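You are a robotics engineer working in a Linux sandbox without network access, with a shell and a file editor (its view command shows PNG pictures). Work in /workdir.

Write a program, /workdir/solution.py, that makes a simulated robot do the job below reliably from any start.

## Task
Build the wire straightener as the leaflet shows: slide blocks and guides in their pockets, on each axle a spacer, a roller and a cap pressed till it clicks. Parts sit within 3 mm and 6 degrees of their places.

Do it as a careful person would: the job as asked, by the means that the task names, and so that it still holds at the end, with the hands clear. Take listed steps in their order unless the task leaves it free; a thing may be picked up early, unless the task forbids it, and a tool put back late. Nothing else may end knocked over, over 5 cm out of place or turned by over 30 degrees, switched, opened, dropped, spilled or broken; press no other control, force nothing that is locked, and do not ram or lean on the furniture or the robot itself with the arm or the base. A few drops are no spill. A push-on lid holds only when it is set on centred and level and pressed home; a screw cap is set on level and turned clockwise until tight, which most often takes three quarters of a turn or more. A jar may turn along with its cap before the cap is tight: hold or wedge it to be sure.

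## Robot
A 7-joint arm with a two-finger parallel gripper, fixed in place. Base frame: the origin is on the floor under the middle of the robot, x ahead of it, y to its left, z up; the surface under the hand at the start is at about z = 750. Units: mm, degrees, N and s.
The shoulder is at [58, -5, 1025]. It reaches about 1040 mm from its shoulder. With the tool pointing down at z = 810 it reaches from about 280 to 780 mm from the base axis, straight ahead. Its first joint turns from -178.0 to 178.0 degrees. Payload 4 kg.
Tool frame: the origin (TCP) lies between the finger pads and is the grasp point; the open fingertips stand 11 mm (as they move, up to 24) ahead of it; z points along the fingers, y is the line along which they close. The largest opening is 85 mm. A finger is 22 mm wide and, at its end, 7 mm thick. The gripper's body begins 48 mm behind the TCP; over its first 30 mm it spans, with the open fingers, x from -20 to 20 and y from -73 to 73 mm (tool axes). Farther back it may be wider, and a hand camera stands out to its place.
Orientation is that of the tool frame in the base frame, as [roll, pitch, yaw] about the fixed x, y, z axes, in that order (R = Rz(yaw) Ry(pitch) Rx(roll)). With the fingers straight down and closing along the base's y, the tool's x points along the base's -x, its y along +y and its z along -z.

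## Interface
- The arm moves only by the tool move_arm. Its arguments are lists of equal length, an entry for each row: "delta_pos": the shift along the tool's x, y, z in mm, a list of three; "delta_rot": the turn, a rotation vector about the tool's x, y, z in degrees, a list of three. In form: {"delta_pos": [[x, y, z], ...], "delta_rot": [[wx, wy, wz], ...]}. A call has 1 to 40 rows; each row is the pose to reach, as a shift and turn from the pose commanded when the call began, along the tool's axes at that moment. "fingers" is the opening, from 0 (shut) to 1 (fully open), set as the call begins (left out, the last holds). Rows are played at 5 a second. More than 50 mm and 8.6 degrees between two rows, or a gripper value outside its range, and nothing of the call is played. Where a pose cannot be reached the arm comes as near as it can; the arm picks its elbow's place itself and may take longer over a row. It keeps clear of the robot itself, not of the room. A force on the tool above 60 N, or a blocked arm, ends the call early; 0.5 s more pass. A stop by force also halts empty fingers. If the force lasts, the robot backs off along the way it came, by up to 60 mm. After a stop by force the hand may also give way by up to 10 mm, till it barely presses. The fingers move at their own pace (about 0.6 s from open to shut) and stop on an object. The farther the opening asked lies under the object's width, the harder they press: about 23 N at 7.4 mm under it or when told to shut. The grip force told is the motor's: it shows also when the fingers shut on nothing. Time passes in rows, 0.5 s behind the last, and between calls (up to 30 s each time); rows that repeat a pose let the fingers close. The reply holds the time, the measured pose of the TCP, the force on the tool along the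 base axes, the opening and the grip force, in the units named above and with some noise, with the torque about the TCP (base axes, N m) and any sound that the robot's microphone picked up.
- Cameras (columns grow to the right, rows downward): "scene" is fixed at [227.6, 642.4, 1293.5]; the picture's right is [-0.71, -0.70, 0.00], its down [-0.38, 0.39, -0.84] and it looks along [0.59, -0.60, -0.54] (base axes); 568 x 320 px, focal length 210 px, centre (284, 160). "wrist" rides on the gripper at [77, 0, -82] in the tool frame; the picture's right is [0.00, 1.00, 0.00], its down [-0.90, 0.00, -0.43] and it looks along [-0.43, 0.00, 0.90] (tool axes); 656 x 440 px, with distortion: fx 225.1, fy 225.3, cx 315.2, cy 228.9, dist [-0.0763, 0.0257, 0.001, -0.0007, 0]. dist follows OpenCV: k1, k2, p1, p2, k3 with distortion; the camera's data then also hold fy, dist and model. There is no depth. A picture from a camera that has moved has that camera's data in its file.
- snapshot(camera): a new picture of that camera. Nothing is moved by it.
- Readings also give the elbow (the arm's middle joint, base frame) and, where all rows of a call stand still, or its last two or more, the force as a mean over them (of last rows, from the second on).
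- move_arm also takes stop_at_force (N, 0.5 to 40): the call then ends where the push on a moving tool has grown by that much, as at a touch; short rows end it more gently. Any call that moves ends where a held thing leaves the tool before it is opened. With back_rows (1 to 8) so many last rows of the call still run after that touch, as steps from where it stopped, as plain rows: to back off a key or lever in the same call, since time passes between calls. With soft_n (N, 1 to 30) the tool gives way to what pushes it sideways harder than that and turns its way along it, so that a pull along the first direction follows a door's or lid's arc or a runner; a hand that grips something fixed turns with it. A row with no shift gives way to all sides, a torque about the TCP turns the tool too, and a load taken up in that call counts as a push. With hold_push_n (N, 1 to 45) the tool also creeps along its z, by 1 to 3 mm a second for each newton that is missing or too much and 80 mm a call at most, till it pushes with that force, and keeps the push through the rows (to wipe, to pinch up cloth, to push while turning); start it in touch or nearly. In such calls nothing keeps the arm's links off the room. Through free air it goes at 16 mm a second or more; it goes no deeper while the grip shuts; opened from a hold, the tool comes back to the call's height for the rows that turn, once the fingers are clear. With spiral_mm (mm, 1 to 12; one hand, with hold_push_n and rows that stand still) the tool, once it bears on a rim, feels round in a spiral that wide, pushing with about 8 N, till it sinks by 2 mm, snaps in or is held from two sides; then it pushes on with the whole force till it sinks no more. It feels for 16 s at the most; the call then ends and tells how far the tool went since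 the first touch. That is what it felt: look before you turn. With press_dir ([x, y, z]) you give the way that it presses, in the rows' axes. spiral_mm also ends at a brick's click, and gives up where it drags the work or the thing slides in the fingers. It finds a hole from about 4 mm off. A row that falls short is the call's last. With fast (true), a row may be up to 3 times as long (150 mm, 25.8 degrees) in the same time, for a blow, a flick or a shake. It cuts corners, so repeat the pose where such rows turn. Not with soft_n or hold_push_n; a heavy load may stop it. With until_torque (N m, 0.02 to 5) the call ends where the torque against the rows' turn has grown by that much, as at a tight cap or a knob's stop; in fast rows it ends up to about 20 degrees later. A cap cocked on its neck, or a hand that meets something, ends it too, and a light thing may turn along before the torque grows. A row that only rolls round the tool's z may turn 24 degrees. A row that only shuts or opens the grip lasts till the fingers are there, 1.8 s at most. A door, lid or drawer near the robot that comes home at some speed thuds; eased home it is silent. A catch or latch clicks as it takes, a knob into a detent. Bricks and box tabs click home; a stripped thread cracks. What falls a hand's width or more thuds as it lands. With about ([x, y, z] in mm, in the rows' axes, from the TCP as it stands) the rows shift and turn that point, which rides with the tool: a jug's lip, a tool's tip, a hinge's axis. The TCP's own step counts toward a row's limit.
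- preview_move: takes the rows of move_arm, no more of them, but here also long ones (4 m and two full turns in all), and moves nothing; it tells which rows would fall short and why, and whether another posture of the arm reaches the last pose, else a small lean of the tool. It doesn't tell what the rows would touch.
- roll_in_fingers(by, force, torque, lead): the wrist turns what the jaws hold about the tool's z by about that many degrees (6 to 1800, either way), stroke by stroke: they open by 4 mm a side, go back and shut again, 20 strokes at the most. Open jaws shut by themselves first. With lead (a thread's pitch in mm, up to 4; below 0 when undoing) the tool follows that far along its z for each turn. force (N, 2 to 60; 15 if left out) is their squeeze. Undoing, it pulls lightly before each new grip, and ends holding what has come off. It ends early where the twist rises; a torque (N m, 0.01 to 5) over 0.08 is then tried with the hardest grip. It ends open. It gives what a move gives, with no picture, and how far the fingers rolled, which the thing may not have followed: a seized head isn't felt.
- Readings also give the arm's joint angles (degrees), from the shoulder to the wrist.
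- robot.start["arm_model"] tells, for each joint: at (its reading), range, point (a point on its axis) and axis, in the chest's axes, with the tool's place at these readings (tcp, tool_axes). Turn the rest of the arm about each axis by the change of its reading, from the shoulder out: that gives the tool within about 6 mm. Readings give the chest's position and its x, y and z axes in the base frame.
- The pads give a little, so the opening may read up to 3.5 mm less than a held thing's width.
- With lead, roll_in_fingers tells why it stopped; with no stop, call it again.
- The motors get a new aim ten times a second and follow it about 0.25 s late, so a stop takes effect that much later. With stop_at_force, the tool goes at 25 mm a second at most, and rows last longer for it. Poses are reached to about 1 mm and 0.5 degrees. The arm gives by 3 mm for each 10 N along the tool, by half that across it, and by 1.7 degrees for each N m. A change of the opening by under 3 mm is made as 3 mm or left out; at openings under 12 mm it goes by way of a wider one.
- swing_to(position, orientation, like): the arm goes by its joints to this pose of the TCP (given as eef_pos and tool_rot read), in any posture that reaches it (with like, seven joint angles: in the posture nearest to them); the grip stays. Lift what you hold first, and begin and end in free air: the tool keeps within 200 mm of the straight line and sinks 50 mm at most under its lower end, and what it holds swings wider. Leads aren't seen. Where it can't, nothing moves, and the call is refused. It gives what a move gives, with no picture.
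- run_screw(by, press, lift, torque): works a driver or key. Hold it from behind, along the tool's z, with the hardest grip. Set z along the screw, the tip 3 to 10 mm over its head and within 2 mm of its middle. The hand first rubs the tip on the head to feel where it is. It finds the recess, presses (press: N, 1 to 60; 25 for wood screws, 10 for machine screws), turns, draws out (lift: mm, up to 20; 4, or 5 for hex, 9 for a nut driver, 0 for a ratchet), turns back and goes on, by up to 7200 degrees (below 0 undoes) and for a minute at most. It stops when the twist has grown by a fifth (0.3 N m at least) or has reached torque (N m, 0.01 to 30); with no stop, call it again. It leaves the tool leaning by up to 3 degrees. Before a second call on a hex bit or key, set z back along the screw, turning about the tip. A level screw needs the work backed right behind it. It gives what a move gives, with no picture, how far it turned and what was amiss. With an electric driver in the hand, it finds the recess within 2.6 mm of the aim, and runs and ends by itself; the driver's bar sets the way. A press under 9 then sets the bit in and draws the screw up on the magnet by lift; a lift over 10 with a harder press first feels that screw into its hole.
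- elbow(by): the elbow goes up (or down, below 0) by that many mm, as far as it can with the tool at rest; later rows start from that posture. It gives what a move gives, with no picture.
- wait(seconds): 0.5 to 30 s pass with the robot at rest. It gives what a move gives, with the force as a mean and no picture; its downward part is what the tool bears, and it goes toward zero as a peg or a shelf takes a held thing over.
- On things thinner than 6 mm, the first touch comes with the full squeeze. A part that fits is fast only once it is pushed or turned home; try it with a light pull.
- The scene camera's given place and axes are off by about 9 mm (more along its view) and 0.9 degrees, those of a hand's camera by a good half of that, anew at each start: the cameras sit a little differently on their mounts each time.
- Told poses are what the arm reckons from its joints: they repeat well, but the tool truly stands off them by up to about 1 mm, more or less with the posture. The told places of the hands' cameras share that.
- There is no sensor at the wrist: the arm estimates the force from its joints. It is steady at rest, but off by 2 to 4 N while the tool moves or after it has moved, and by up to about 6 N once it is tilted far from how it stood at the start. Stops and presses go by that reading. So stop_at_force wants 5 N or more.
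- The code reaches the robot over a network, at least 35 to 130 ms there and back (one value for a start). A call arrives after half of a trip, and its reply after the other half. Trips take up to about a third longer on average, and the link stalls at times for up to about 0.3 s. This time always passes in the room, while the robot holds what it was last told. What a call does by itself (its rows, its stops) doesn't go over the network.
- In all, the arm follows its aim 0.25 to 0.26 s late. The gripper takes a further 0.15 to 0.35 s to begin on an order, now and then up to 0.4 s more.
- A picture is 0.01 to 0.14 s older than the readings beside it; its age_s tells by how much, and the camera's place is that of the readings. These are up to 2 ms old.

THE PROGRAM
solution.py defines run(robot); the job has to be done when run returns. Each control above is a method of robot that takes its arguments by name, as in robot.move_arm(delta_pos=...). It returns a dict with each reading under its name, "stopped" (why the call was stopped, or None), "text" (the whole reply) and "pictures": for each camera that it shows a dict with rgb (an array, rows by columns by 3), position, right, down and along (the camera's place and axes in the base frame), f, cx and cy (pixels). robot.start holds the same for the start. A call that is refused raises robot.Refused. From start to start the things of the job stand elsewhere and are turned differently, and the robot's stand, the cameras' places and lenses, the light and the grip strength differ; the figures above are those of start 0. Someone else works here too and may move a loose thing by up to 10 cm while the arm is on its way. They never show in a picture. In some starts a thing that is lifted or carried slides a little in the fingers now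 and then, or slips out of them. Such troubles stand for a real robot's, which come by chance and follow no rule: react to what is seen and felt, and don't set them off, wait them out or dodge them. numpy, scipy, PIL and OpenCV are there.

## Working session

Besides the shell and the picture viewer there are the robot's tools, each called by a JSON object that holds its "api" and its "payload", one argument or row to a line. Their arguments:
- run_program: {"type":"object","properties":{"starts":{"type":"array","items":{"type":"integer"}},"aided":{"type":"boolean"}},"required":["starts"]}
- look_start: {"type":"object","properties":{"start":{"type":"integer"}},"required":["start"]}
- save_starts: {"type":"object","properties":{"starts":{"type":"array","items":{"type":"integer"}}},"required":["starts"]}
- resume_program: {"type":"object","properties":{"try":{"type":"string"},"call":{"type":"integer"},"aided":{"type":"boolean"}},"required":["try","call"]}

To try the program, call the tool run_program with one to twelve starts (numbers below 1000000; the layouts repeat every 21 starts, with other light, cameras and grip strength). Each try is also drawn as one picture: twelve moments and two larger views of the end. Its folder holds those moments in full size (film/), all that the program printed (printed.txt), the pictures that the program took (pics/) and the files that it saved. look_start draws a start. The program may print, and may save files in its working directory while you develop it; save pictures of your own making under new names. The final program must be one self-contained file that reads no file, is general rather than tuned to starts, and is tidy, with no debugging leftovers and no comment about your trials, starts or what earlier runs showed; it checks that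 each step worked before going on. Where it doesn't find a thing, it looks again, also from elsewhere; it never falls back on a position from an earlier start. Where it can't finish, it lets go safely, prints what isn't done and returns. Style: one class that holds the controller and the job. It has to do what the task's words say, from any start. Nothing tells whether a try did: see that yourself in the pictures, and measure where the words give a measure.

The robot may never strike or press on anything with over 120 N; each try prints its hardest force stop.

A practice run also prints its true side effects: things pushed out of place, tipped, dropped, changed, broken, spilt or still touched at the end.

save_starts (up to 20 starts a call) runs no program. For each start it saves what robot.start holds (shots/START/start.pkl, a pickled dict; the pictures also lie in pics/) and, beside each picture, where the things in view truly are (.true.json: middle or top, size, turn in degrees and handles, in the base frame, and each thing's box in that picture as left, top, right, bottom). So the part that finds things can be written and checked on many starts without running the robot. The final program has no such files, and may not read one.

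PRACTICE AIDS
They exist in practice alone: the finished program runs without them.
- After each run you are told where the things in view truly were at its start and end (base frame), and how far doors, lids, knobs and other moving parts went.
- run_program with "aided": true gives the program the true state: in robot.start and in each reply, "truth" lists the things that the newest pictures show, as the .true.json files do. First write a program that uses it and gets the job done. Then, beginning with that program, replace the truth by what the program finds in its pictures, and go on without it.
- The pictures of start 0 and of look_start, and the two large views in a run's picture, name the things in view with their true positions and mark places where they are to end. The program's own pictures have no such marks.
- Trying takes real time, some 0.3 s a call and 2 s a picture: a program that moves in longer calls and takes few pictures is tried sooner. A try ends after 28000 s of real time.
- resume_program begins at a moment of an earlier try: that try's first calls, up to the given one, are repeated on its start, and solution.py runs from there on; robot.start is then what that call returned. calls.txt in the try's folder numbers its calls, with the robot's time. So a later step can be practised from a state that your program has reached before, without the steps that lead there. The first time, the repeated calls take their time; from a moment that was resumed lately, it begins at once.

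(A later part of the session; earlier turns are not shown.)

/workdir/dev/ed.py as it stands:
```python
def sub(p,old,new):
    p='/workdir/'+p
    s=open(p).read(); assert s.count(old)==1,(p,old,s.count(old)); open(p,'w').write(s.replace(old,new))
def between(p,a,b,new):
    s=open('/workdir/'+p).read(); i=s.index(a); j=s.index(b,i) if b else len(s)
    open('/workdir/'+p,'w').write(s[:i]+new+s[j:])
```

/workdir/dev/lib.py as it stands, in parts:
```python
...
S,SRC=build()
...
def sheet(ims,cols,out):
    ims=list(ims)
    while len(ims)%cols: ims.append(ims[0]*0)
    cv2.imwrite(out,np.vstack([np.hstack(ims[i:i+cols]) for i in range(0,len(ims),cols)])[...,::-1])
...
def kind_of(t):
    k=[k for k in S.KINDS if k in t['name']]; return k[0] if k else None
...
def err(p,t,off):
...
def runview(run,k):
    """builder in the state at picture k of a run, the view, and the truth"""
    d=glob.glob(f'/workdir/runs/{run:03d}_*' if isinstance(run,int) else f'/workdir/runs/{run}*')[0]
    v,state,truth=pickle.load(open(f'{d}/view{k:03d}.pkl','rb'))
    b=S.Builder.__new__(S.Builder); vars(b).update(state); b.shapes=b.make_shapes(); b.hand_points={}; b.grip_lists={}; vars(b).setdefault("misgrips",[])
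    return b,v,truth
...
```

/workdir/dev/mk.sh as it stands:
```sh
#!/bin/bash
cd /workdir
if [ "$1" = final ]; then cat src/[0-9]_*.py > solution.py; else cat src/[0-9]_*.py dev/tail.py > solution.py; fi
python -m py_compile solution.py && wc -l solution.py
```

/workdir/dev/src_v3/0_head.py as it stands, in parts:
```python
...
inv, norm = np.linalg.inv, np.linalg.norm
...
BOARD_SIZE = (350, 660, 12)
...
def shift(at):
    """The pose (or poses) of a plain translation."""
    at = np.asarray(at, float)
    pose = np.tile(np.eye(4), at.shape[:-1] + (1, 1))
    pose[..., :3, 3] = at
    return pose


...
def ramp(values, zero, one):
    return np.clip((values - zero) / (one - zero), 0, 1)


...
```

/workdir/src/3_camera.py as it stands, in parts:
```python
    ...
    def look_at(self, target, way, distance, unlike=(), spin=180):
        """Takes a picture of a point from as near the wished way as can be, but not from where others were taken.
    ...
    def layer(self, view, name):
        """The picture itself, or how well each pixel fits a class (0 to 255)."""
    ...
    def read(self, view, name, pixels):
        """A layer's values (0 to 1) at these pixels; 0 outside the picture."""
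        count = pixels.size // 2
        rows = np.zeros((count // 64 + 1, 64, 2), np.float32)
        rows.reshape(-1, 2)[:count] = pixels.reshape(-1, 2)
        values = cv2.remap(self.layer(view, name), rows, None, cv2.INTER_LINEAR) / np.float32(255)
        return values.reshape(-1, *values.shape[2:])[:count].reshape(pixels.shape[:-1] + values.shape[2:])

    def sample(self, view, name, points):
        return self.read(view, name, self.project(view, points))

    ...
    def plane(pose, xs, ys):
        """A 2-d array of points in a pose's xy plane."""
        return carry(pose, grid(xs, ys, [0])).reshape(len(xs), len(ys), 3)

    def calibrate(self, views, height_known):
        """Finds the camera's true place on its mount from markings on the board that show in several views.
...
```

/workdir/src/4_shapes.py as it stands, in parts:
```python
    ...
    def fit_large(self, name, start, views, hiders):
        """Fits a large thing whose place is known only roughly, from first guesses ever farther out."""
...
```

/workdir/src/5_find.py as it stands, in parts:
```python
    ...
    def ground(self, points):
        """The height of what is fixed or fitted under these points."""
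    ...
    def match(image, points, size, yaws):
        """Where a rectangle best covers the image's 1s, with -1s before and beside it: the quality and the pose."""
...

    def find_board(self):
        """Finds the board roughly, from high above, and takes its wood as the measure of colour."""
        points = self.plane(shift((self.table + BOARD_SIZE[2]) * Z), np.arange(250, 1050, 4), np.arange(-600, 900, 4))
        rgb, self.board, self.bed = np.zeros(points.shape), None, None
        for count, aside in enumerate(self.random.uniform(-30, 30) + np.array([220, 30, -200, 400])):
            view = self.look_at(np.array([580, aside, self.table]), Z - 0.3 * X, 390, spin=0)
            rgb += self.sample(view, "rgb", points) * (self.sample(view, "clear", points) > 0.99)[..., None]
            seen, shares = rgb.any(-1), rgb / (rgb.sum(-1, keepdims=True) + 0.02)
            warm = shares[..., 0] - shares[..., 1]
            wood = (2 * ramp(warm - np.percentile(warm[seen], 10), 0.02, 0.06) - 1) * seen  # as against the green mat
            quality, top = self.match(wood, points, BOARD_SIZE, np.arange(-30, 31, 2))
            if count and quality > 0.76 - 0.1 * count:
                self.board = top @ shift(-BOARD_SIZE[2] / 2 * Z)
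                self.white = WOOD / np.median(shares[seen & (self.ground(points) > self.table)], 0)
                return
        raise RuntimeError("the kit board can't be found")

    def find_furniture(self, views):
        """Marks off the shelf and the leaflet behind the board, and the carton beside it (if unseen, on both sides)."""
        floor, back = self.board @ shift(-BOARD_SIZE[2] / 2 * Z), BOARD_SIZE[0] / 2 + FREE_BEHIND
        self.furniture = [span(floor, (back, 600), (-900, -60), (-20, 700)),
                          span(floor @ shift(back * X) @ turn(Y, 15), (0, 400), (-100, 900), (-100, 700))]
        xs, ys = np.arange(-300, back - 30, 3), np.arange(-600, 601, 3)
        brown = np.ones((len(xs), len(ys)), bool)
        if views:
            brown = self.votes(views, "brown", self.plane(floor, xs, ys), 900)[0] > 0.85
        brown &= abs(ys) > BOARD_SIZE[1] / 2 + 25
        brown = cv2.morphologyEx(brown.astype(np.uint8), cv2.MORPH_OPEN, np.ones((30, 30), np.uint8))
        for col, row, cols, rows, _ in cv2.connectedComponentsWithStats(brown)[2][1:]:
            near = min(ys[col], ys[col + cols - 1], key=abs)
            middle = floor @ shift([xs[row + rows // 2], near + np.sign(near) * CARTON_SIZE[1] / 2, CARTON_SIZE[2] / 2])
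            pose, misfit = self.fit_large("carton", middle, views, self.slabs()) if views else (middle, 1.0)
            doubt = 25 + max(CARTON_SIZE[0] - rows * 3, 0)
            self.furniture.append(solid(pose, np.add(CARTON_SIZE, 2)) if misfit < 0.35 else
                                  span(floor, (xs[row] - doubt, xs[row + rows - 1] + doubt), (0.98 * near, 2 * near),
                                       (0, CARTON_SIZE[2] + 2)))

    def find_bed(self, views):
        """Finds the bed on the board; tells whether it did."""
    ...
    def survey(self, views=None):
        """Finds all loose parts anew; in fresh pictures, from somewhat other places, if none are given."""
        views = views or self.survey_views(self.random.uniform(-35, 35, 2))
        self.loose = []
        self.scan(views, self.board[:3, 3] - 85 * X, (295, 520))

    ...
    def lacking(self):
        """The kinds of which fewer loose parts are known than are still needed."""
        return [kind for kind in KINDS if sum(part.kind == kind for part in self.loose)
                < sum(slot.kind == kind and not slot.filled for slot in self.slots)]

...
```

View /tmp/a.png

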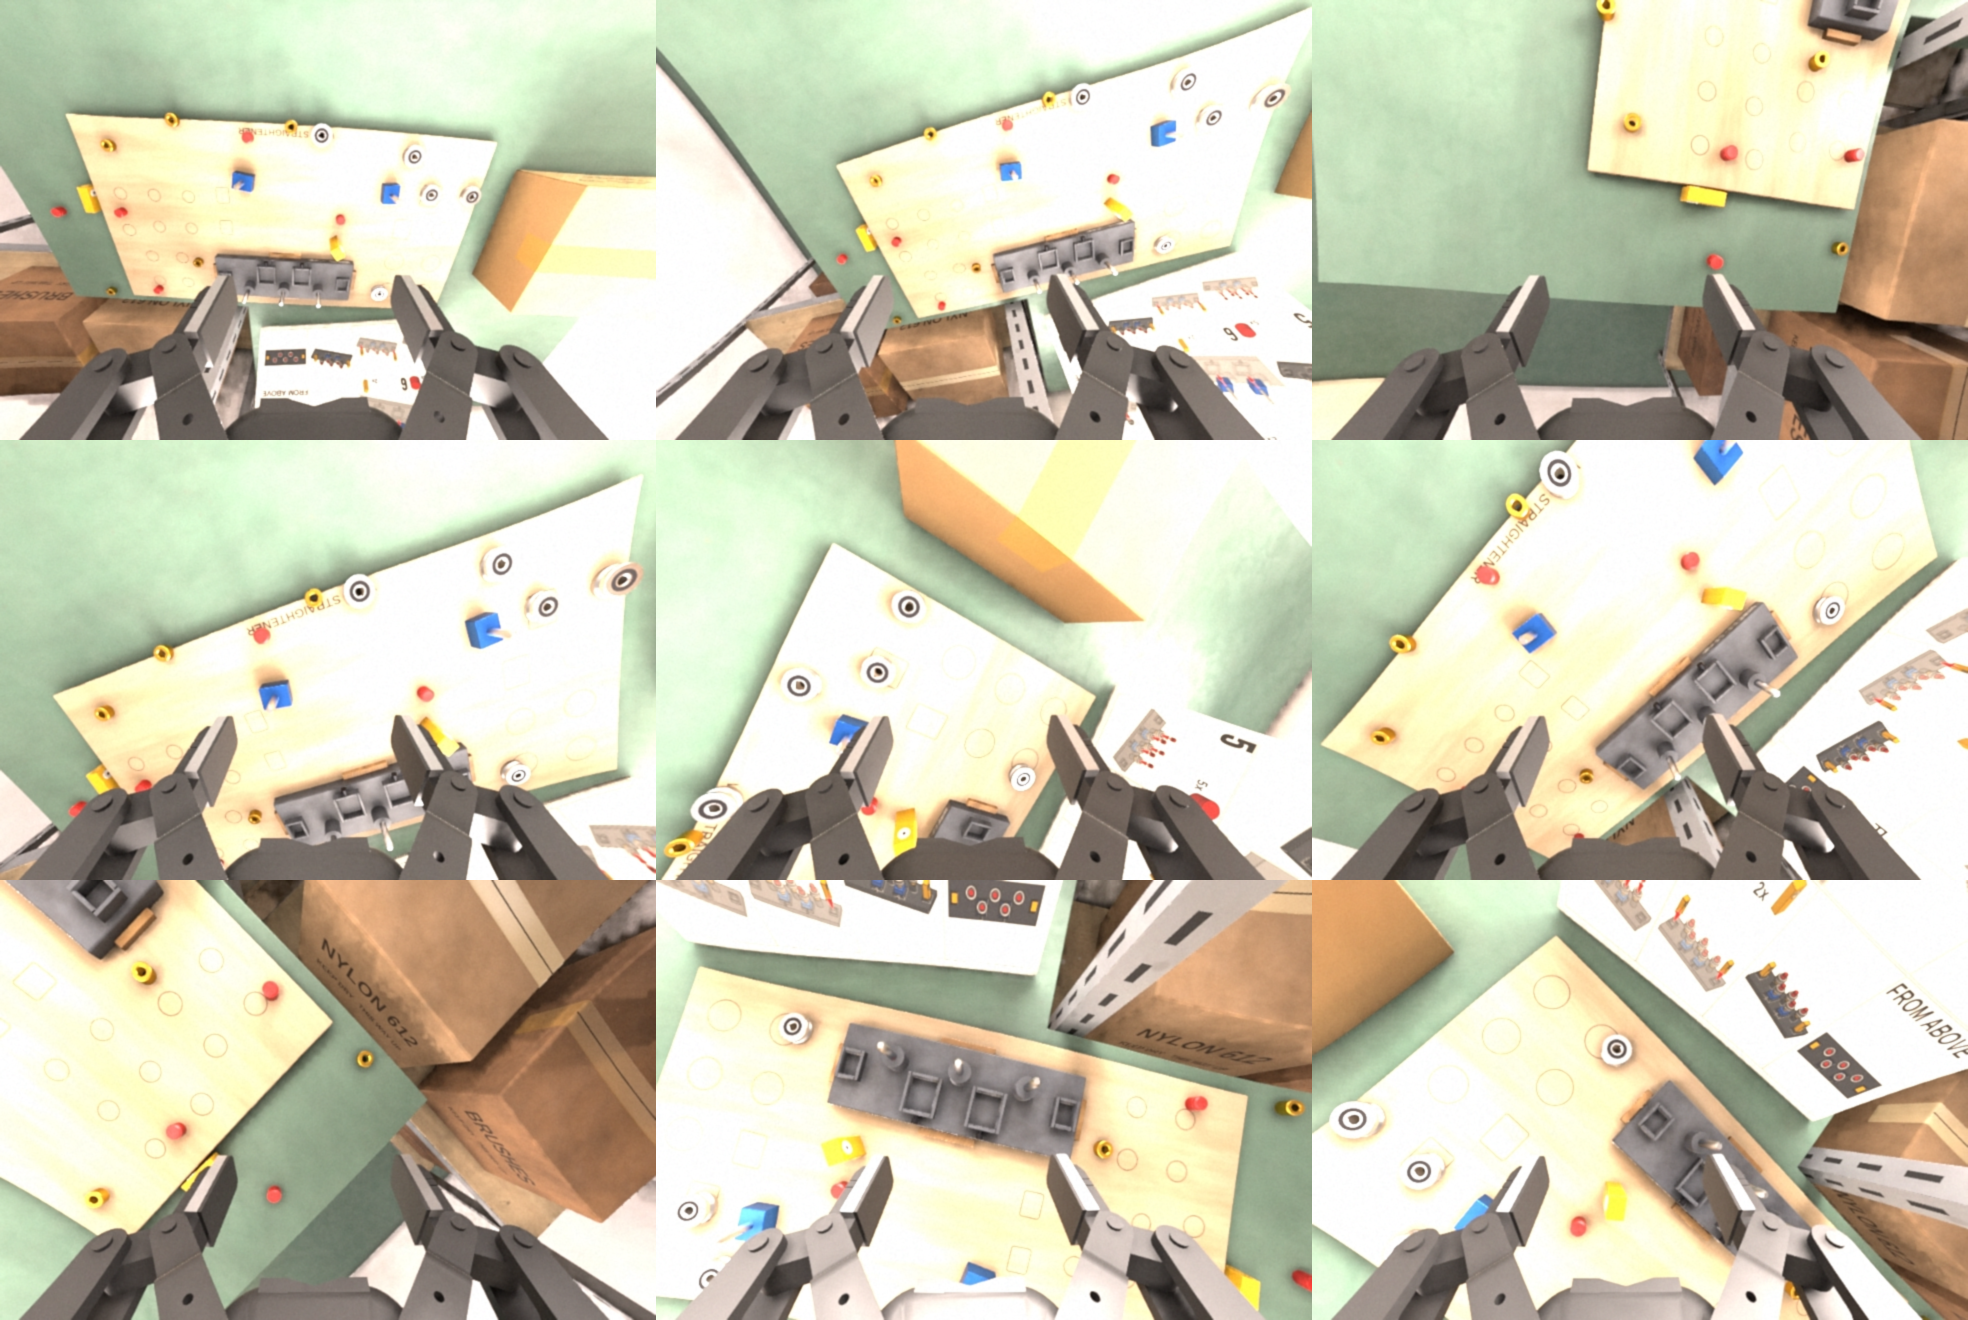

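```bash
cd /workdir/dev; export OMP_NUM_THREADS=1 OPENBLAS_NUM_THREADS=1; cat > t_2165.py <<'E'
from lib import *
ims=[]
for k in (6,11,16):
    b,v,t=runview('030_start2165',k); v.maps={}
    print(b.white, b.board[:3,3])
    ims+= [v.rgb]+[np.dstack([b.layer(v,n)]*3) for n in ('brown','steel','yellow')]
sheet([cv2.resize(i,None,fx=.7,fy=.7) for i in ims],4,'/tmp/a.png')
b,v,t=runview('030_start2165',16)
for p in [(300,220),(130,230),(420,260),(500,200),(560,330),(620,280),(100,90),(240,150),(30,260)]: print(p,v.rgb[p[1],p[0]])
b,v,t=runview('030_start2165',6)
for p in [(300,220),(130,230),(420,200),(500,200),(560,80),(400,50),(100,90),(240,150),(30,260)]: print(p,v.rgb[p[1],p[0]])
print(v.rgb.max())
print(np.bincount(v.rgb[...,0].ravel())[235:])
E
python t_2165.py
```

```text
[1.17 0.98 0.84] [630. 172. 756.]
[1.17 0.98 0.84] [630. 172. 756.]
[1.17 0.98 0.84] [630. 172. 756.]
(300, 220) [125 118 117]
(130, 230) [254 254 246]
(420, 260) [170 130  93]
(500, 200) [255 255 215]
(560, 330) [254 245 187]
(620, 280) [154 171 144]
(100, 90) [136 151 125]
(240, 150) [215 178 142]
(30, 260) [255 254 255]
(300, 220) [255 255 235]
(130, 230) [254 255 217]
(420, 200) [255 255 255]
(500, 200) [147 177 235]
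(560, 80) [254 253 254]
(400, 50) [249 255 242]
(100, 90) [206 235 196]
(240, 150) [204 230 193]
(30, 260) [170 194 161]
255
[ 1116  1315  1404  1442  1453  1469  1429  1357  1208  1120  1180  1066  1192  1209  1317  1380  1751  3733 13185 37143 63192]
```

View /tmp/a.png

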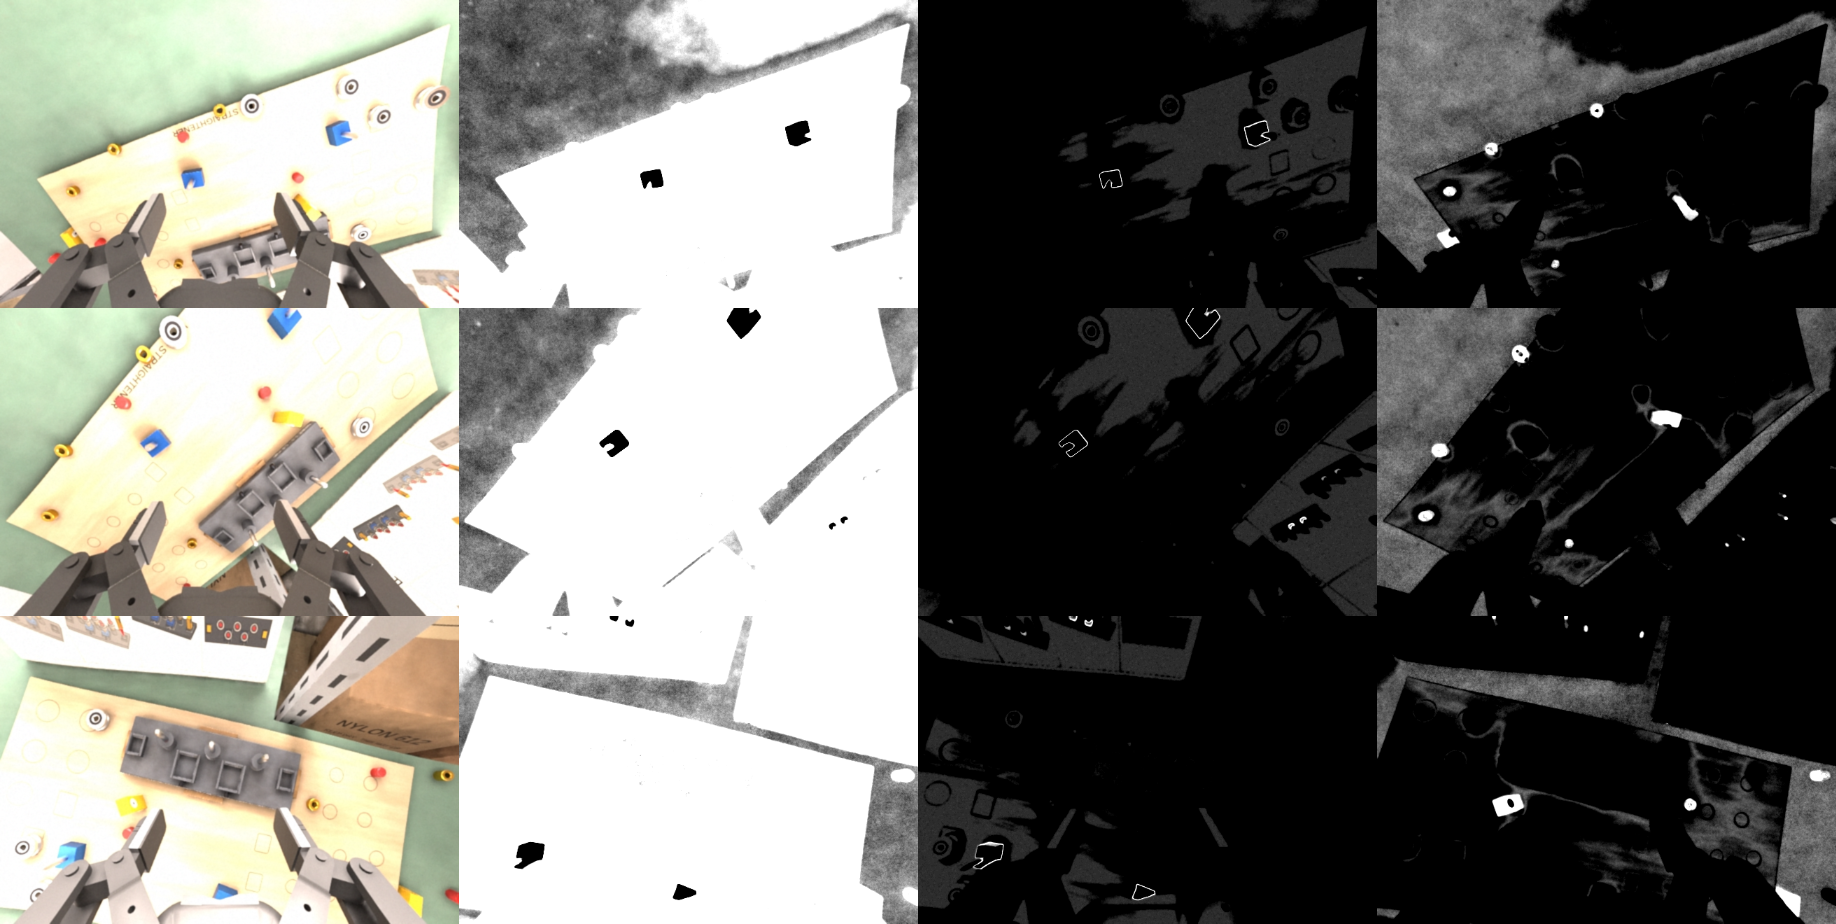

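```bash
cd /workdir/dev; export OMP_NUM_THREADS=1 OPENBLAS_NUM_THREADS=1; cat > t_white.py <<'E'
from lib import *
import os
for d in sorted(glob.glob('/workdir/runs/030_*')+glob.glob('/workdir/runs/024_*')):
    run=os.path.basename(d)
    b,v,truth=runview(run,2); v1=runview(run,1)[1]
    bt=runview(run,5)[0]; b.board=bt.board
    points = b.plane(S.shift(762*S.Z), np.arange(250, 1050, 4), np.arange(-600, 900, 4))
    on=b.ground(points)>b.table
    A=[];M=[]
    for w in (v1,v):
        w.maps={}
        c=b.sample(w,"rgb",points); ok=(b.sample(w, "clear", points) > 0.99)
        A.append(c[ok&on]); M.append(c[ok&~on&(points[...,0]<420)&(abs(points[...,1]-150)<300)])
    A=np.vstack(A);M=np.vstack(M)
    un=A.max(1)<0.97
    sh=A/A.sum(1,keepdims=True); shm=M/M.sum(1,keepdims=True)
    warm=un&(sh[:,0]-sh[:,2]>0.06)
    w2=S.WOOD/np.median(sh[un],0); w3=S.WOOD/np.median(sh[warm],0)
    mat=np.median(shm[M.max(1)<.97],0)
    np.set_printoptions(precision=3)
    print(run[4:],bt.white,'unclipped %.2f'%un.mean(),w2,w3,'mat',mat*bt.white/(mat@bt.white),mat)
E
python t_white.py
```

```text
start172 [1.047 1.008 0.951] unclipped 1.00 [1.041 1.002 0.944] [1.035 1.001 0.952] mat [0.319 0.368 0.313] [0.305 0.365 0.33 ]
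start175 [1.    0.995 1.035] unclipped 1.00 [0.995 0.989 1.024] [0.991 0.988 1.032] mat [0.322 0.366 0.312] [0.325 0.371 0.304]
start182 [1.019 0.997 0.997] unclipped 1.00 [1.012 0.991 0.992] [1.01  0.99  0.996] mat [0.323 0.367 0.31 ] [0.318 0.369 0.312]
start183 [1.048 0.998 0.955] unclipped 1.00 [1.042 0.992 0.95 ] [1.039 0.991 0.955] mat [0.32  0.367 0.314] [0.305 0.367 0.328]
start184 [1.031 1.005 0.97 ] unclipped 1.00 [1.024 0.999 0.966] [1.02  0.999 0.972] mat [0.322 0.37  0.308] [0.313 0.369 0.319]
start185 [1.094 0.999 0.923] unclipped 0.55 [1.022 1.001 0.966] [1.017 1.001 0.974] mat [0.344 0.362 0.294] [0.316 0.364 0.32 ]
start186 [1.01  1.006 0.998] unclipped 0.93 [0.998 0.999 1.005] [0.994 0.999 1.014] mat [0.327 0.367 0.306] [0.325 0.367 0.308]
start187 [1.036 0.99  0.984] unclipped 1.00 [1.029 0.985 0.979] [1.026 0.984 0.985] mat [0.317 0.369 0.314] [0.307 0.373 0.32 ]
start5001 [1.023 0.99  1.007] unclipped 1.00 [1.015 0.983 1.001] [1.011 0.982 1.008] mat [0.32  0.368 0.312] [0.315 0.374 0.311]
start5002 [1.034 1.007 0.973] unclipped 1.00 [1.027 0.999 0.965] [1.021 0.999 0.973] mat [0.318 0.367 0.315] [0.309 0.366 0.326]
start5003 [1.086 0.994 0.912] unclipped 1.00 [1.079 0.989 0.908] [1.073 0.988 0.914] mat [0.325 0.368 0.307] [0.297 0.368 0.334]
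start5004 [1.052 0.993 0.956] unclipped 1.00 [1.045 0.987 0.951] [1.042 0.987 0.956] mat [0.319 0.368 0.313] [0.303 0.37  0.327]
start185 [1.098 0.999 0.92 ] unclipped 0.50 [1.021 1.002 0.967] [1.017 1.001 0.974] mat [0.345 0.362 0.293] [0.316 0.364 0.32 ]
start2111 [1.067 0.991 0.94 ] unclipped 1.00 [1.06  0.985 0.935] [1.056 0.984 0.94 ] mat [0.325 0.367 0.308] [0.304 0.37  0.326]
start2130 [1.088 0.993 0.919] unclipped 0.74 [1.062 0.992 0.926] [1.053 0.991 0.935] mat [0.333 0.365 0.302] [0.305 0.366 0.328]
start2133 [0.966 1.015 1.067] unclipped 1.00 [0.96  1.008 1.058] [0.958 1.008 1.063] mat [0.321 0.364 0.315] [0.337 0.364 0.299]
start2137 [0.946 1.028 1.082] unclipped 0.90 [0.938 1.023 1.083] [0.937 1.023 1.085] mat [0.322 0.367 0.311] [0.346 0.363 0.292]
start2154 [1.055 0.989 0.956] unclipped 1.00 [1.049 0.983 0.951] [1.044 0.983 0.958] mat [0.324 0.369 0.307] [0.307 0.372 0.321]
start2157 [1.092 0.995 0.905] unclipped 0.96 [1.082 0.99  0.905] [1.072 0.989 0.915] mat [0.327 0.367 0.305] [0.298 0.367 0.335]
start2165 [1.171 0.984 0.838] unclipped 0.20 [1.153 1.012 0.825] [1.038 0.994 0.961] mat [0.379 0.362 0.259] [0.324 0.367 0.309]
start2169 [1.002 1.002 1.025] unclipped 1.00 [0.995 0.995 1.018] [0.992 0.994 1.021] mat [0.321 0.367 0.312] [0.324 0.369 0.307]
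start2178 [1.028 1.    0.99 ] unclipped 0.57 [0.986 1.001 1.021] [0.981 1.001 1.031] mat [0.334 0.365 0.301] [0.327 0.367 0.306]
```

```bash
cd /workdir/dev; export OMP_NUM_THREADS=1 OPENBLAS_NUM_THREADS=1; cp -r ../src src_v4; cat > t_white.py <<'E'
from lib import *
import os
R=[]
for d in sorted(glob.glob('/workdir/runs/030_*')+glob.glob('/workdir/runs/02[234]_*')):
    run=os.path.basename(d)
    b,v,truth=runview(run,2); v1=runview(run,1)[1]
    bt=runview(run,5)[0]; b.board=bt.board
    points = b.plane(S.shift(762*S.Z), np.arange(250, 1050, 4), np.arange(-600, 900, 4))
    rgb=np.zeros(points.shape); glare=np.zeros(points.shape[:2],bool)
    for w in (v1,v):
        w.maps={}
        c=b.sample(w,"rgb",points)*(b.sample(w, "clear", points) > 0.99)[...,None]
        rgb+=c; glare|=c.max(-1)>0.96
    seen, shares = rgb.any(-1), rgb / (rgb.sum(-1, keepdims=True) + 0.02)
    warm = shares[..., 0] - shares[..., 1]
    wood = (2 * S.ramp(warm - np.percentile(warm[seen], 10), 0.02, 0.06) - 1) * seen
    m=(wood==-1)&~glare
    mat=np.median(shares[m],0)
    np.set_printoptions(precision=3)
    r=mat*bt.white/(mat@bt.white); R.append(r)
    print(run,bt.white,'mat share %.2f'%(m.sum()/seen.sum()),r,'board clipped %.2f'%glare[seen&(b.ground(points)>b.table)].mean())
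print(np.median(R,0))
E
python t_white.py
```

```text
022_start112 [1.032 1.011 0.966] mat share 0.24 [0.329 0.367 0.304] board clipped 0.00
022_start124 [1.023 1.011 0.976] mat share 0.30 [0.32  0.367 0.313] board clipped 0.11
022_start151 [1.053 0.994 0.952] mat share 0.23 [0.326 0.369 0.304] board clipped 0.24
022_start154 [1.053 1.006 0.953] mat share 0.31 [0.318 0.368 0.314] board clipped 0.00
022_start161 [0.948 1.021 1.086] mat share 0.31 [0.327 0.366 0.307] board clipped 0.17
022_start166 [1.064 0.999 0.931] mat share 0.24 [0.33  0.367 0.303] board clipped 0.47
023_start168 [0.988 1.016 1.025] mat share 0.27 [0.325 0.367 0.308] board clipped 0.00
023_start169 [1.054 0.981 0.97 ] mat share 0.25 [0.33  0.366 0.304] board clipped 0.09
023_start170 [1.052 1.011 0.935] mat share 0.24 [0.327 0.369 0.304] board clipped 0.01
023_start171 [1.057 0.981 0.966] mat share 0.34 [0.321 0.367 0.312] board clipped 0.00
023_start173 [1.005 0.989 1.038] mat share 0.31 [0.322 0.365 0.313] board clipped 0.00
023_start174 [1.023 1.007 0.978] mat share 0.32 [0.327 0.367 0.306] board clipped 0.12
023_start176 [1.046 1.01  0.946] mat share 0.28 [0.322 0.369 0.309] board clipped 0.00
023_start177 [1.021 1.    0.994] mat share 0.29 [0.323 0.366 0.311] board clipped 0.00
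023_start178 [1.027 1.005 0.979] mat share 0.24 [0.334 0.366 0.3  ] board clipped 0.30
023_start179 [1.021 1.008 0.98 ] mat share 0.26 [0.328 0.367 0.305] board clipped 0.00
023_start180 [1.002 1.016 1.   ] mat share 0.23 [0.323 0.368 0.309] board clipped 0.00
023_start181 [1.04  1.014 0.947] mat share 0.24 [0.329 0.367 0.304] board clipped 0.29
024_start172 [1.047 1.008 0.951] mat share 0.27 [0.322 0.367 0.311] board clipped 0.00
024_start175 [1.    0.995 1.035] mat share 0.30 [0.324 0.366 0.31 ] board clipped 0.00
024_start182 [1.019 0.997 0.997] mat share 0.32 [0.323 0.367 0.31 ] board clipped 0.01
024_start183 [1.048 0.998 0.955] mat share 0.31 [0.322 0.368 0.31 ] board clipped 0.00
024_start184 [1.031 1.005 0.97 ] mat share 0.23 [0.324 0.369 0.306] board clipped 0.00
024_start185 [1.094 0.999 0.923] mat share 0.27 [0.344 0.363 0.293] board clipped 0.50
024_start186 [1.01  1.006 0.998] mat share 0.28 [0.328 0.367 0.305] board clipped 0.16
024_start187 [1.036 0.99  0.984] mat share 0.27 [0.321 0.368 0.311] board clipped 0.00
024_start5001 [1.023 0.99  1.007] mat share 0.27 [0.322 0.368 0.31 ] board clipped 0.00
024_start5002 [1.034 1.007 0.973] mat share 0.32 [0.322 0.367 0.312] board clipped 0.00
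024_start5003 [1.086 0.994 0.912] mat share 0.28 [0.326 0.368 0.306] board clipped 0.00
024_start5004 [1.052 0.993 0.956] mat share 0.34 [0.321 0.368 0.311] board clipped 0.00
030_start185 [1.098 0.999 0.92 ] mat share 0.27 [0.345 0.363 0.292] board clipped 0.56
030_start2111 [1.067 0.991 0.94 ] mat share 0.27 [0.326 0.368 0.306] board clipped 0.00
030_start2130 [1.088 0.993 0.919] mat share 0.27 [0.334 0.365 0.301] board clipped 0.51
030_start2133 [0.966 1.015 1.067] mat share 0.31 [0.322 0.364 0.314] board clipped 0.00
030_start2137 [0.946 1.028 1.082] mat share 0.28 [0.325 0.366 0.309] board clipped 0.13
030_start2154 [1.055 0.989 0.956] mat share 0.26 [0.325 0.369 0.306] board clipped 0.00
030_start2157 [1.092 0.995 0.905] mat share 0.25 [0.329 0.367 0.304] board clipped 0.12
030_start2165 [1.171 0.984 0.838] mat share 0.17 [0.382 0.36  0.258] board clipped 0.82
030_start2169 [1.002 1.002 1.025] mat share 0.33 [0.322 0.366 0.312] board clipped 0.00
030_start2178 [1.028 1.    0.99 ] mat share 0.26 [0.335 0.365 0.3  ] board clipped 0.48
[0.325 0.367 0.307]
```

```bash
cd /workdir/dev; cat t_scan.py; cat t_light.py | head -40; cat ed.py; grep -n "brown\|white\|WOOD" ../src/*.py
```

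```text
import sys; sys.path.insert(0,'/workdir/dev')
from lib import *
import time
G={}
for n in ([int(a) for a in sys.argv[1:]] or sorted(RUNS)):
    b,V,d=loadc(n)
    sv=[v for v in V if v.tag=='survey']
    B=[t for t in d['truth'] if 'kit board' in t['name']][0]['centre']; off=b.board[:3,3]-B+[0,0,3]
    T=[t for t in d['truth'] if kind_of(t)]
    t0=time.time(); b.scan(sv,b.board[:3,3]+[-50,-30,0],(250,480)); t1=time.time()
    def report(parts,lim,pre):
        hit=set()
        for r in parts:
            dist,i=min((np.linalg.norm(err(r,t,off)[0]),i) for i,t in enumerate(T) if kind_of(t)==r.kind); e=err(r,T[i],off)
            if dist<12: hit.add(i)
            if dist>lim or abs(e[1])>lim*2.5 or abs(e[2])>lim*1.6: print(f"   {pre} {r.kind} {r.pose[:3,3].round()} t{T[i]['tilt']} e{e[0].round(1)} {e[1]:.0f} {e[2]:.0f} m{r.misfit:.2f} f{r.tilt} s{r.score:.2f}")
            elif pre=='close': G.setdefault(r.kind,[]).append((r.misfit,dist,abs(e[1]),abs(e[2])))
        return hit
    hit=report(b.loose,6,'survey')
    print(n,len(b.loose),'found',f'{t1-t0:.1f}s','MISSED',[(kind_of(t),t['centre'],t['tilt']) for i,t in enumerate(T) if i not in hit])
    groups={}
    for v in V:
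        if v.tag[0]=='close': groups.setdefault(v.tag,[]).append(v)
    for tag,vs in groups.items():
        c=np.array(tag[2]); b.scan(vs[:3],c,(50,50))
        near=[p for p in b.loose if np.linalg.norm(p.pose[:3,3]-c)<22]
        if not near: print('   lost',tag[1],c,len(vs))
        report(near,2,'close')
    print('   ',len(b.loose),f'{(time.time()-t1)/len(groups):.1f}s each')
for k,g in G.items(): print(k,len(g),np.percentile(g,[50,90,100],axis=0).T.round(2).tolist())
import glob,cv2,numpy as np,os
rows=[]
for d in glob.glob('/workdir/shots/*'):
    n=int(os.path.basename(d)); im=cv2.imread(d+'/pics/000_wrist.png')[...,::-1].astype(np.float32)
    c=im[20:260,100:560]; g=c.mean(-1)
    sh=c/(c.sum(-1,keepdims=True)+1); wood=(sh[...,0]-sh[...,2]>np.percentile(sh[...,0]-sh[...,2],60))&(g>np.percentile(g,40))
    w=np.median(sh[wood],0)
    noise=np.median(abs(g-cv2.medianBlur(g,3))[wood])+np.mean(np.minimum(abs(g-cv2.blur(g,(3,3))),6)[wood])
    lap=np.percentile(abs(cv2.GaussianBlur(g,(0,0),.7)-cv2.GaussianBlur(g,(0,0),1.4)),99.5)/np.percentile(abs(cv2.GaussianBlur(g,(0,0),2)-cv2.GaussianBlur(g,(0,0),4)),99.5)
    rows.append((n,(c.max(-1)>252).mean(),(c.min(-1)>245).mean(),np.median(g[wood]),w[0]-w[2],w[1],noise/np.median(g[wood])*100,lap))
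R=np.array(rows); np.set_printoptions(suppress=True,precision=3,linewidth=200)
done={int(d.split('start')[1]) for d in glob.glob('/workdir/runs/0*') if int(os.path.basename(d)[:3])>=15}
for k,name in enumerate(['clip','white','bright','warm','green','noise','sharp'],1):
    o=np.argsort(R[:,k]); f=lambda ix:' '.join(f"{int(R[i,0])}{'*' if R[i,0] in done else ''}:{R[i,k]:.3g}" for i in ix)
    print(name,'LOW',f(o[:4]),'| HIGH',f(o[::-1][:5]))
def sub(p,old,new):
    p='/workdir/'+p
    s=open(p).read(); assert s.count(old)==1,(p,old,s.count(old)); open(p,'w').write(s.replace(old,new))
def between(p,a,b,new):
    s=open('/workdir/'+p).read(); i=s.index(a); j=s.index(b,i) if b else len(s)
    open('/workdir/'+p,'w').write(s[:i]+new+s[j:])
../src/0_head.py:44:WOOD = np.array([0.405, 0.333, 0.262])  # the board's shares of red, green and blue in white light
../src/1_init.py:14:        self.white = np.ones(3)  # the gains that take out the camera's colour cast
../src/3_camera.py:67:            red, green, blue = cv2.split(view.rgb * self.white.astype(np.float32))
../src/3_camera.py:75:                           brown=ramp(warm, 0, 0.045) * ramp(lime, 0.01, 0.04),
../src/3_camera.py:136:                flat, brown, clear = (self.read(view, name, pixels) for name in ("rgb", "brown", "clear"))
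../src/3_camera.py:138:                wood = ((cv2.blur(brown, (9, 9)) > 0.6) & (coloured < 0.5) & (clear > 0.99)
../src/4_shapes.py:35:            shapes[name] = SimpleNamespace(outlines=[self.outline(body(size, False, 0.3), "brown", 12)])
../src/5_find.py:42:                self.white = WOOD / np.median(shares[seen & (self.ground(points) > self.table)], 0)
../src/5_find.py:52:        brown = np.ones((len(xs), len(ys)), bool)
../src/5_find.py:54:            brown = self.votes(views, "brown", self.plane(floor, xs, ys), 900)[0] > 0.85
../src/5_find.py:55:        brown &= abs(ys) > BOARD_SIZE[1] / 2 + 25
../src/5_find.py:56:        brown = cv2.morphologyEx(brown.astype(np.uint8), cv2.MORPH_OPEN, np.ones((30, 30), np.uint8))
../src/5_find.py:57:        for col, row, cols, rows, _ in cv2.connectedComponentsWithStats(brown)[2][1:]:
```

```bash
cd /workdir/dev; export OMP_NUM_THREADS=1 OPENBLAS_NUM_THREADS=1; python - <<'E'
from ed import *
sub('src/0_head.py',"WOOD = np.array([0.405, 0.333, 0.262])  # the board's shares of red, green and blue in white light",
"MAT = np.array([0.323, 0.368, 0.309])  # the bench mat's shares of red, green and blue in white light\nGLARE = (240, 250)  # the pixel values at which a channel runs out of range")
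sub('src/3_camera.py',"brown=ramp(warm, 0, 0.045) * ramp(lime, 0.01, 0.04),",
"brown=np.maximum(ramp(warm, 0, 0.045) * ramp(lime, 0.01, 0.04),\n                                            ramp(view.rgb[..., 0].astype(np.float32), *GLARE)),")
between('src/5_find.py','    def find_board(self):','    def find_furniture','''    def find_board(self):
        """Finds the board roughly, from high above, and takes the green mat around it as the measure of colour."""
        points = self.plane(shift((self.table + BOARD_SIZE[2]) * Z), np.arange(250, 1050, 4), np.arange(-600, 900, 4))
        samples, self.board, self.bed = [], None, None
        for count, aside in enumerate(self.random.uniform(-30, 30) + np.array([220, 30, -200, 400])):
            view = self.look_at(np.array([580, aside, self.table]), Z - 0.3 * X, 390, spin=0)
            samples.append(self.sample(view, "rgb", points) * (self.sample(view, "clear", points) > 0.99)[..., None])
            rgb, glaring = np.sum(samples, 0), np.max(samples, (0, -1)) > GLARE[0] / 255
            seen, shares = rgb.any(-1), rgb / (rgb.sum(-1, keepdims=True) + 0.02)
            warm = shares[..., 0] - shares[..., 1]
            wood = (2 * ramp(warm - np.percentile(warm[seen], 10), 0.02, 0.06) - 1) * seen  # as against the mat
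            quality, top = self.match(wood, points, BOARD_SIZE, np.arange(-30, 31, 2))
            if count and quality > 0.76 - 0.1 * count:
                self.board = top @ shift(-BOARD_SIZE[2] / 2 * Z)
                self.white = MAT / np.median(shares[(wood == -1) & ~glaring], 0)
                return
        raise RuntimeError("the kit board can't be found")

''')
E
cat > t_orient.py <<'E'
from lib import *
import os,time
def orient(run,verbose=False):
    V=[]
    log=open(glob.glob(f'/workdir/runs/{run}*')[0]+'/log.txt').read().split('\n')
    last=int([l for l in log if 'fit board' in l or '! orient' in l][0].split()[3][1:])
    for k in range(1,last+1):
        b,v,t=runview(run,k); v.maps={}; V.append(v)
        if k==1: truth={}
        for x in t or []: truth.setdefault((x['name'],tuple(np.round(x['centre']))),x)
    b=runview(run,1)[0]; b.mount=np.eye(4); b.white=np.ones(3); b.table=750.; b.furniture=[]; b.loose=[]
    it=iter(V); b.look_at=lambda *a,**k: next(it)
    b.find_board(); views=V[-15:]
    for v in V: v.maps={}
    out=f'{run} white {b.white.round(3)}'
    for known in (False,True):
        if known: b.table=750.
        ok=b.calibrate(views,known); b.board,m=b.fit_large('board',b.board,views,[]); b.find_furniture(views); bed=b.find_bed(views)
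        out+=f' | cal {ok} table {b.table:.1f} m {m:.2f} bed {bed}'
    b.survey(views)
    T=list(truth.values())
    tb=[t for t in T if 'kit board' in t['name']][0]['centre']
    out+=f' board {(b.board[:3,3]-tb)[:2]} bed {(b.bed[:3,3]-tb)[:2]-[100,0]} cartons {[((f.pose[:3,3]-tb)[:2].round(),f.half.round()) for f in b.furniture[2:]]}'
    print(out); print('    lacking',b.lacking(),len(b.loose),' '.join(f'{p.kind[:2]}{p.misfit:.2f}' for p in b.loose))
    T=[t for t in T if kind_of(t)]
    for r in b.loose:
        c=[(np.linalg.norm(err(r,t,np.zeros(3))[0]),i) for i,t in enumerate(T) if kind_of(t)==r.kind]
        dist,i=min(c); e=err(r,T[i],np.zeros(3))
        if verbose or dist>4 or abs(e[1])>10: print(f"      {r.kind} {r.pose[:3,3].round()} t{T[i]['tilt']} e{e[0].round(1)} {e[1]:.0f} {e[2]:.0f} m{r.misfit:.2f} f{r.tilt} s{r.score:.2f}")
    return b,views,T
if __name__=='__main__':
    for run in sys.argv[1:]: orient(run,len(sys.argv)==2)
E
time python t_orient.py 030_start2165
```

```text
030_start2165 white [0.99 1.01 1.01] | cal True table 751.9 m 0.12 bed True | cal True table 750.0 m 0.12 bed True board [-1.5   0.29] bed [-1.69  0.23] cartons [(array([-26., 511.]), array([111., 121.,  56.]))]
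    lacking [] 20 bl0.33 bl0.34 gu0.41 sp0.07 sp0.10 sp0.11 gu0.14 sp0.15 sp0.13 sp0.20 ca0.06 ca0.04 ca0.09 ca0.08 ca0.22 ro0.18 ro0.26 ro0.25 ro0.24 ro0.23
      block [545. 114. 771.] t0 e[-1.5 -0.   0.1] 0 -0 m0.33 f0 s-0.14
      block [552. 351. 771.] t0 e[-1.3  0.   0.2] 0 0 m0.34 f0 s-0.10
      guide [ 591. -161.  768.] t90 e[-1.   1.1  6.6] -10 0 m0.41 f48 s-0.23
      spacer [ 808. -204.  755.] t0 e[-1.  -0.3  0. ] 0 0 m0.07 f0 s0.16
      spacer [500. -96. 767.] t0 e[-1.4 -0.1 -0.2] 0 0 m0.10 f0 s0.17
      spacer [709.  13. 767.] t0 e[-1.4  0.1 -0.2] 0 0 m0.11 f0 s0.20
      guide [650. 272. 785.] t0 e[-1.1 -0.3  0.6] 0 -1 m0.14 f0 s0.01
      spacer [ 572. -161.  759.] t0 e[ 71.3 -65.4  -8. ] 90 0 m0.15 f90 s-0.03
      spacer [459.  13. 767.] t0 e[-1.5 -0.2 -0.3] 0 0 m0.13 f0 s0.09
      spacer [461. 188. 767.] t0 e[-1.6  0.1 -0. ] 0 0 m0.20 f0 s0.03
      cap [ 622. -237.  757.] t0 e[-1.2 -0.2  0.6] 0 0 m0.06 f0 s0.22
      cap [ 612. -110.  768.] t0 e[-1.3 -0.3  0.1] 0 0 m0.04 f0 s0.23
      cap [783. -84. 768.] t0 e[-1.3  0.  -0.1] 0 0 m0.09 f0 s0.13
      cap [604. 275. 768.] t0 e[-1.4 -0.4  0.2] 0 0 m0.08 f0 s0.18
      cap [479. 124. 768.] t0 e[-1.8 -0.3  0. ] 0 0 m0.22 f0 s0.01
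      roller [470. 233. 768.] t0 e[-1.7 -0.1 -0.2] 0 0 m0.18 f0 s0.20
      roller [490. 377. 768.] t0 e[-1.6 -0.2 -0.2] 0 0 m0.26 f0 s0.11
      roller [547. 491. 768.] t0 e[-1.5 -0.1 -0.1] 0 0 m0.25 f0 s0.08
      roller [549. 420. 768.] t0 e[-1.5 -0.1 -0.2] 0 0 m0.24 f0 s0.09
      roller [761. 372. 768.] t0 e[-1.2 -0.3  0.3] 0 0 m0.23 f0 s0.05
real	0m16.077s
user	0m14.989s
sys	0m1.332s
```

```bash
cd /workdir/dev; export OMP_NUM_THREADS=1 OPENBLAS_NUM_THREADS=1; ls ../runs | grep "^02[234]_\|^030_" | grep -v 2165 > /tmp/rl; (head -20 /tmp/rl | xargs python t_orient.py > /tmp/o1 2>&1 &) ; tail -n +21 /tmp/rl | xargs python t_orient.py > /tmp/o2 2>&1; sleep 20; cat /tmp/o1 /tmp/o2 | sed 's/array//g; s/cal True/C/g; s/bed True/B/g; s/white \[[^]]*\]//; s/_start/:/' | awk '{ if ($1=="lacking") { s=""; for(i=1;i<=NF;i++){ if (i<=3 || substr($i,3)+0>0.3) s=s" "$i}; print "   " s } else print }' | cut -c1-210
```

```text
022:112  | C table 750.7 m 0.12 B | C table 750.0 m 0.12 B board [-0.67 -0.12] bed [-0.94 -0.24] cartons [(([-26., 511.]), ([111., 121.,  56.]))]
    lacking [] 19
      spacer [816. -26. 759.] t48 e[-2.7  0.2 -0.1] 42 0 m0.30 f90 s-0.12
022:124  | C table 750.7 m 0.11 B | C table 750.0 m 0.11 B board [-0.68 -0.99] bed [-1.21 -1.24] cartons [(([-26., 510.]), ([111., 121.,  56.]))]
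    lacking [] 19 bl0.36
022:151  | C table 750.8 m 0.06 B | C table 750.0 m 0.06 B board [-0.76  0.87] bed [-1.12  0.75] cartons [(([-26., 512.]), ([111., 121.,  56.]))]
    lacking [] 19
022:154  | C table 750.7 m 0.13 B | C table 750.0 m 0.13 B board [ 0.65 -0.59] bed [ 0.78 -1.04] cartons [(([-24., 510.]), ([111., 121.,  56.]))]
    lacking [] 19 sp0.32
022:161  | C table 751.4 m 0.12 B | C table 750.0 m 0.12 B board [ 1.28 -0.46] bed [ 0.59 -0.54] cartons [(([-24., 510.]), ([111., 121.,  56.]))]
    lacking [] 19 bl0.39
Traceback (most recent call last):
  File "/workdir/dev/t_orient.py", line 32, in <module>
    for run in sys.argv[1:]: orient(run,len(sys.argv)==2)
                             ~~~~~~^^^^^^^^^^^^^^^^^^^^^^
  File "/workdir/dev/t_orient.py", line 22, in orient
    tb=[t for t in T if 'kit board' in t['name']][0]['centre']
       ~~~~~~~~~~~~~~~~~~~~~~~~~~~~~~~~~~~~~~~~~~^^^
IndexError: list index out of range
024:182  | C table 750.3 m 0.12 B | C table 750.0 m 0.12 B board [ 0.24 -0.67] bed [-0.07 -0.8 ] cartons [(([-25., 510.]), ([111., 121.,  56.]))]
    lacking [] 19 bl0.36 ro0.34
024:183  | C table 750.1 m 0.08 B | C table 750.0 m 0.08 B board [1.35 0.83] bed [0.92 0.27] cartons [(([-23., 512.]), ([111., 121.,  56.]))]
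    lacking [] 19 bl0.34 bl0.32
024:184  | C table 750.8 m 0.07 B | C table 750.0 m 0.07 B board [ 0.61 -0.49] bed [ 0.24 -0.98] cartons [(([-24., 510.]), ([111., 121.,  56.]))]
    lacking [] 19 bl0.34
024:185  | C table 748.6 m 0.10 B | C table 750.0 m 0.10 B board [1.08 1.18] bed [0.83 0.92] cartons [(([-24., 512.]), ([111., 121.,  56.]))]
    lacking [] 19 bl0.31
024:186  | C table 752.9 m 0.08 B | C table 750.0 m 0.08 B board [ 0.37 -0.76] bed [-0.12 -1.08] cartons [(([-24., 510.]), ([111., 121.,  56.]))]
    lacking [] 19 bl0.32 ro0.43
      cap [515. -33. 768.] t0 e[ 2.2 51.3 11.7] 0 0 m0.08 f0 s0.16
024:187  | C table 749.9 m 0.08 B | C table 750.0 m 0.08 B board [ 0.11 -1.68] bed [-0.44 -1.84] cartons [(([-24., 509.]), ([111., 121.,  56.]))]
    lacking [] 19 bl0.37
024:5001  | C table 749.4 m 0.07 B | C table 750.0 m 0.08 B board [1.65 0.42] bed [ 1.58 -0.18] cartons [(([-24., 511.]), ([111., 121.,  56.]))]
    lacking [] 19
024:5002  | C table 749.9 m 0.07 B | C table 750.0 m 0.07 B board [-0.07 -1.44] bed [-0.08 -1.99] cartons [(([-25., 509.]), ([111., 121.,  56.]))]
    lacking [] 19
024:5003  | C table 750.7 m 0.09 B | C table 750.0 m 0.09 B board [1.59 0.41] bed [ 1.31 -0.3 ] cartons [(([-23., 511.]), ([111., 121.,  56.]))]
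    lacking [] 19
      cap [473.  25. 768.] t0 e[-42.4 -29.8  -0.3] 0 0 m0.07 f0 s0.19
024:5004  | C table 749.6 m 0.08 B | C table 750.0 m 0.08 B board [-0.59 -1.46] bed [-1.1 -1.8] cartons [(([-25., 510.]), ([111., 121.,  56.]))]
    lacking [] 19 bl0.37
030:185  | C table 749.4 m 0.10 B | C table 750.0 m 0.10 B board [1.06 1.07] bed [0.92 0.89] cartons [(([-24., 512.]), ([111., 121.,  56.]))]
    lacking [] 19
030:2111  | C table 750.6 m 0.09 B | C table 750.0 m 0.09 B board [0.38 1.57] bed [0.14 1.28] cartons [(([-25., 512.]), ([111., 121.,  56.]))]
    lacking [] 19
030:2130  | C table 749.6 m 0.06 B | C table 750.0 m 0.06 B board [ 0.3  -1.47] bed [ 0.14 -1.67] cartons [(([-25., 509.]), ([111., 121.,  56.]))]
    lacking [] 19 ro0.32
030:2133  | C table 750.6 m 0.11 B | C table 750.0 m 0.11 B board [-0.11 -0.71] bed [-0.13 -0.84] cartons [(([-25., 510.]), ([111., 121.,  56.]))]
    lacking [] 19 ro0.33
030:2137  | C table 750.7 m 0.07 B | C table 750.0 m 0.07 B board [ 0.51 -0.5 ] bed [-0.22 -1.1 ] cartons [(([-25., 510.]), ([111., 121.,  56.]))]
    lacking [] 19
030:2154  | C table 749.7 m 0.14 B | C table 750.0 m 0.14 B board [-2.21 -1.07] bed [-2.31 -1.62] cartons [(([-26., 509.]), ([111., 121.,  56.]))]
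    lacking [] 19 ro0.41
030:2157  | C table 749.8 m 0.07 B | C table 750.0 m 0.07 B board [ 1.6  -0.54] bed [ 1.26 -0.83] cartons [(([-24., 510.]), ([111., 121.,  56.]))]
    lacking [] 19
030:2169  | C table 749.8 m 0.07 B | C table 750.0 m 0.07 B board [ 0.59 -1.1 ] bed [ 0.54 -1.19] cartons [(([-24., 510.]), ([111., 121.,  56.]))]
    lacking [] 19 ro0.32
030:2178  | C table 751.5 m 0.06 B | C table 750.0 m 0.07 B board [0.8 2.2] bed [0.19 1.9 ] cartons [(([-24., 513.]), ([111., 121.,  56.]))]
    lacking [] 19
```

```bash
cd /workdir; dev/mk.sh; awk 'length>120' src/*.py
```

```text
1613 solution.py
```

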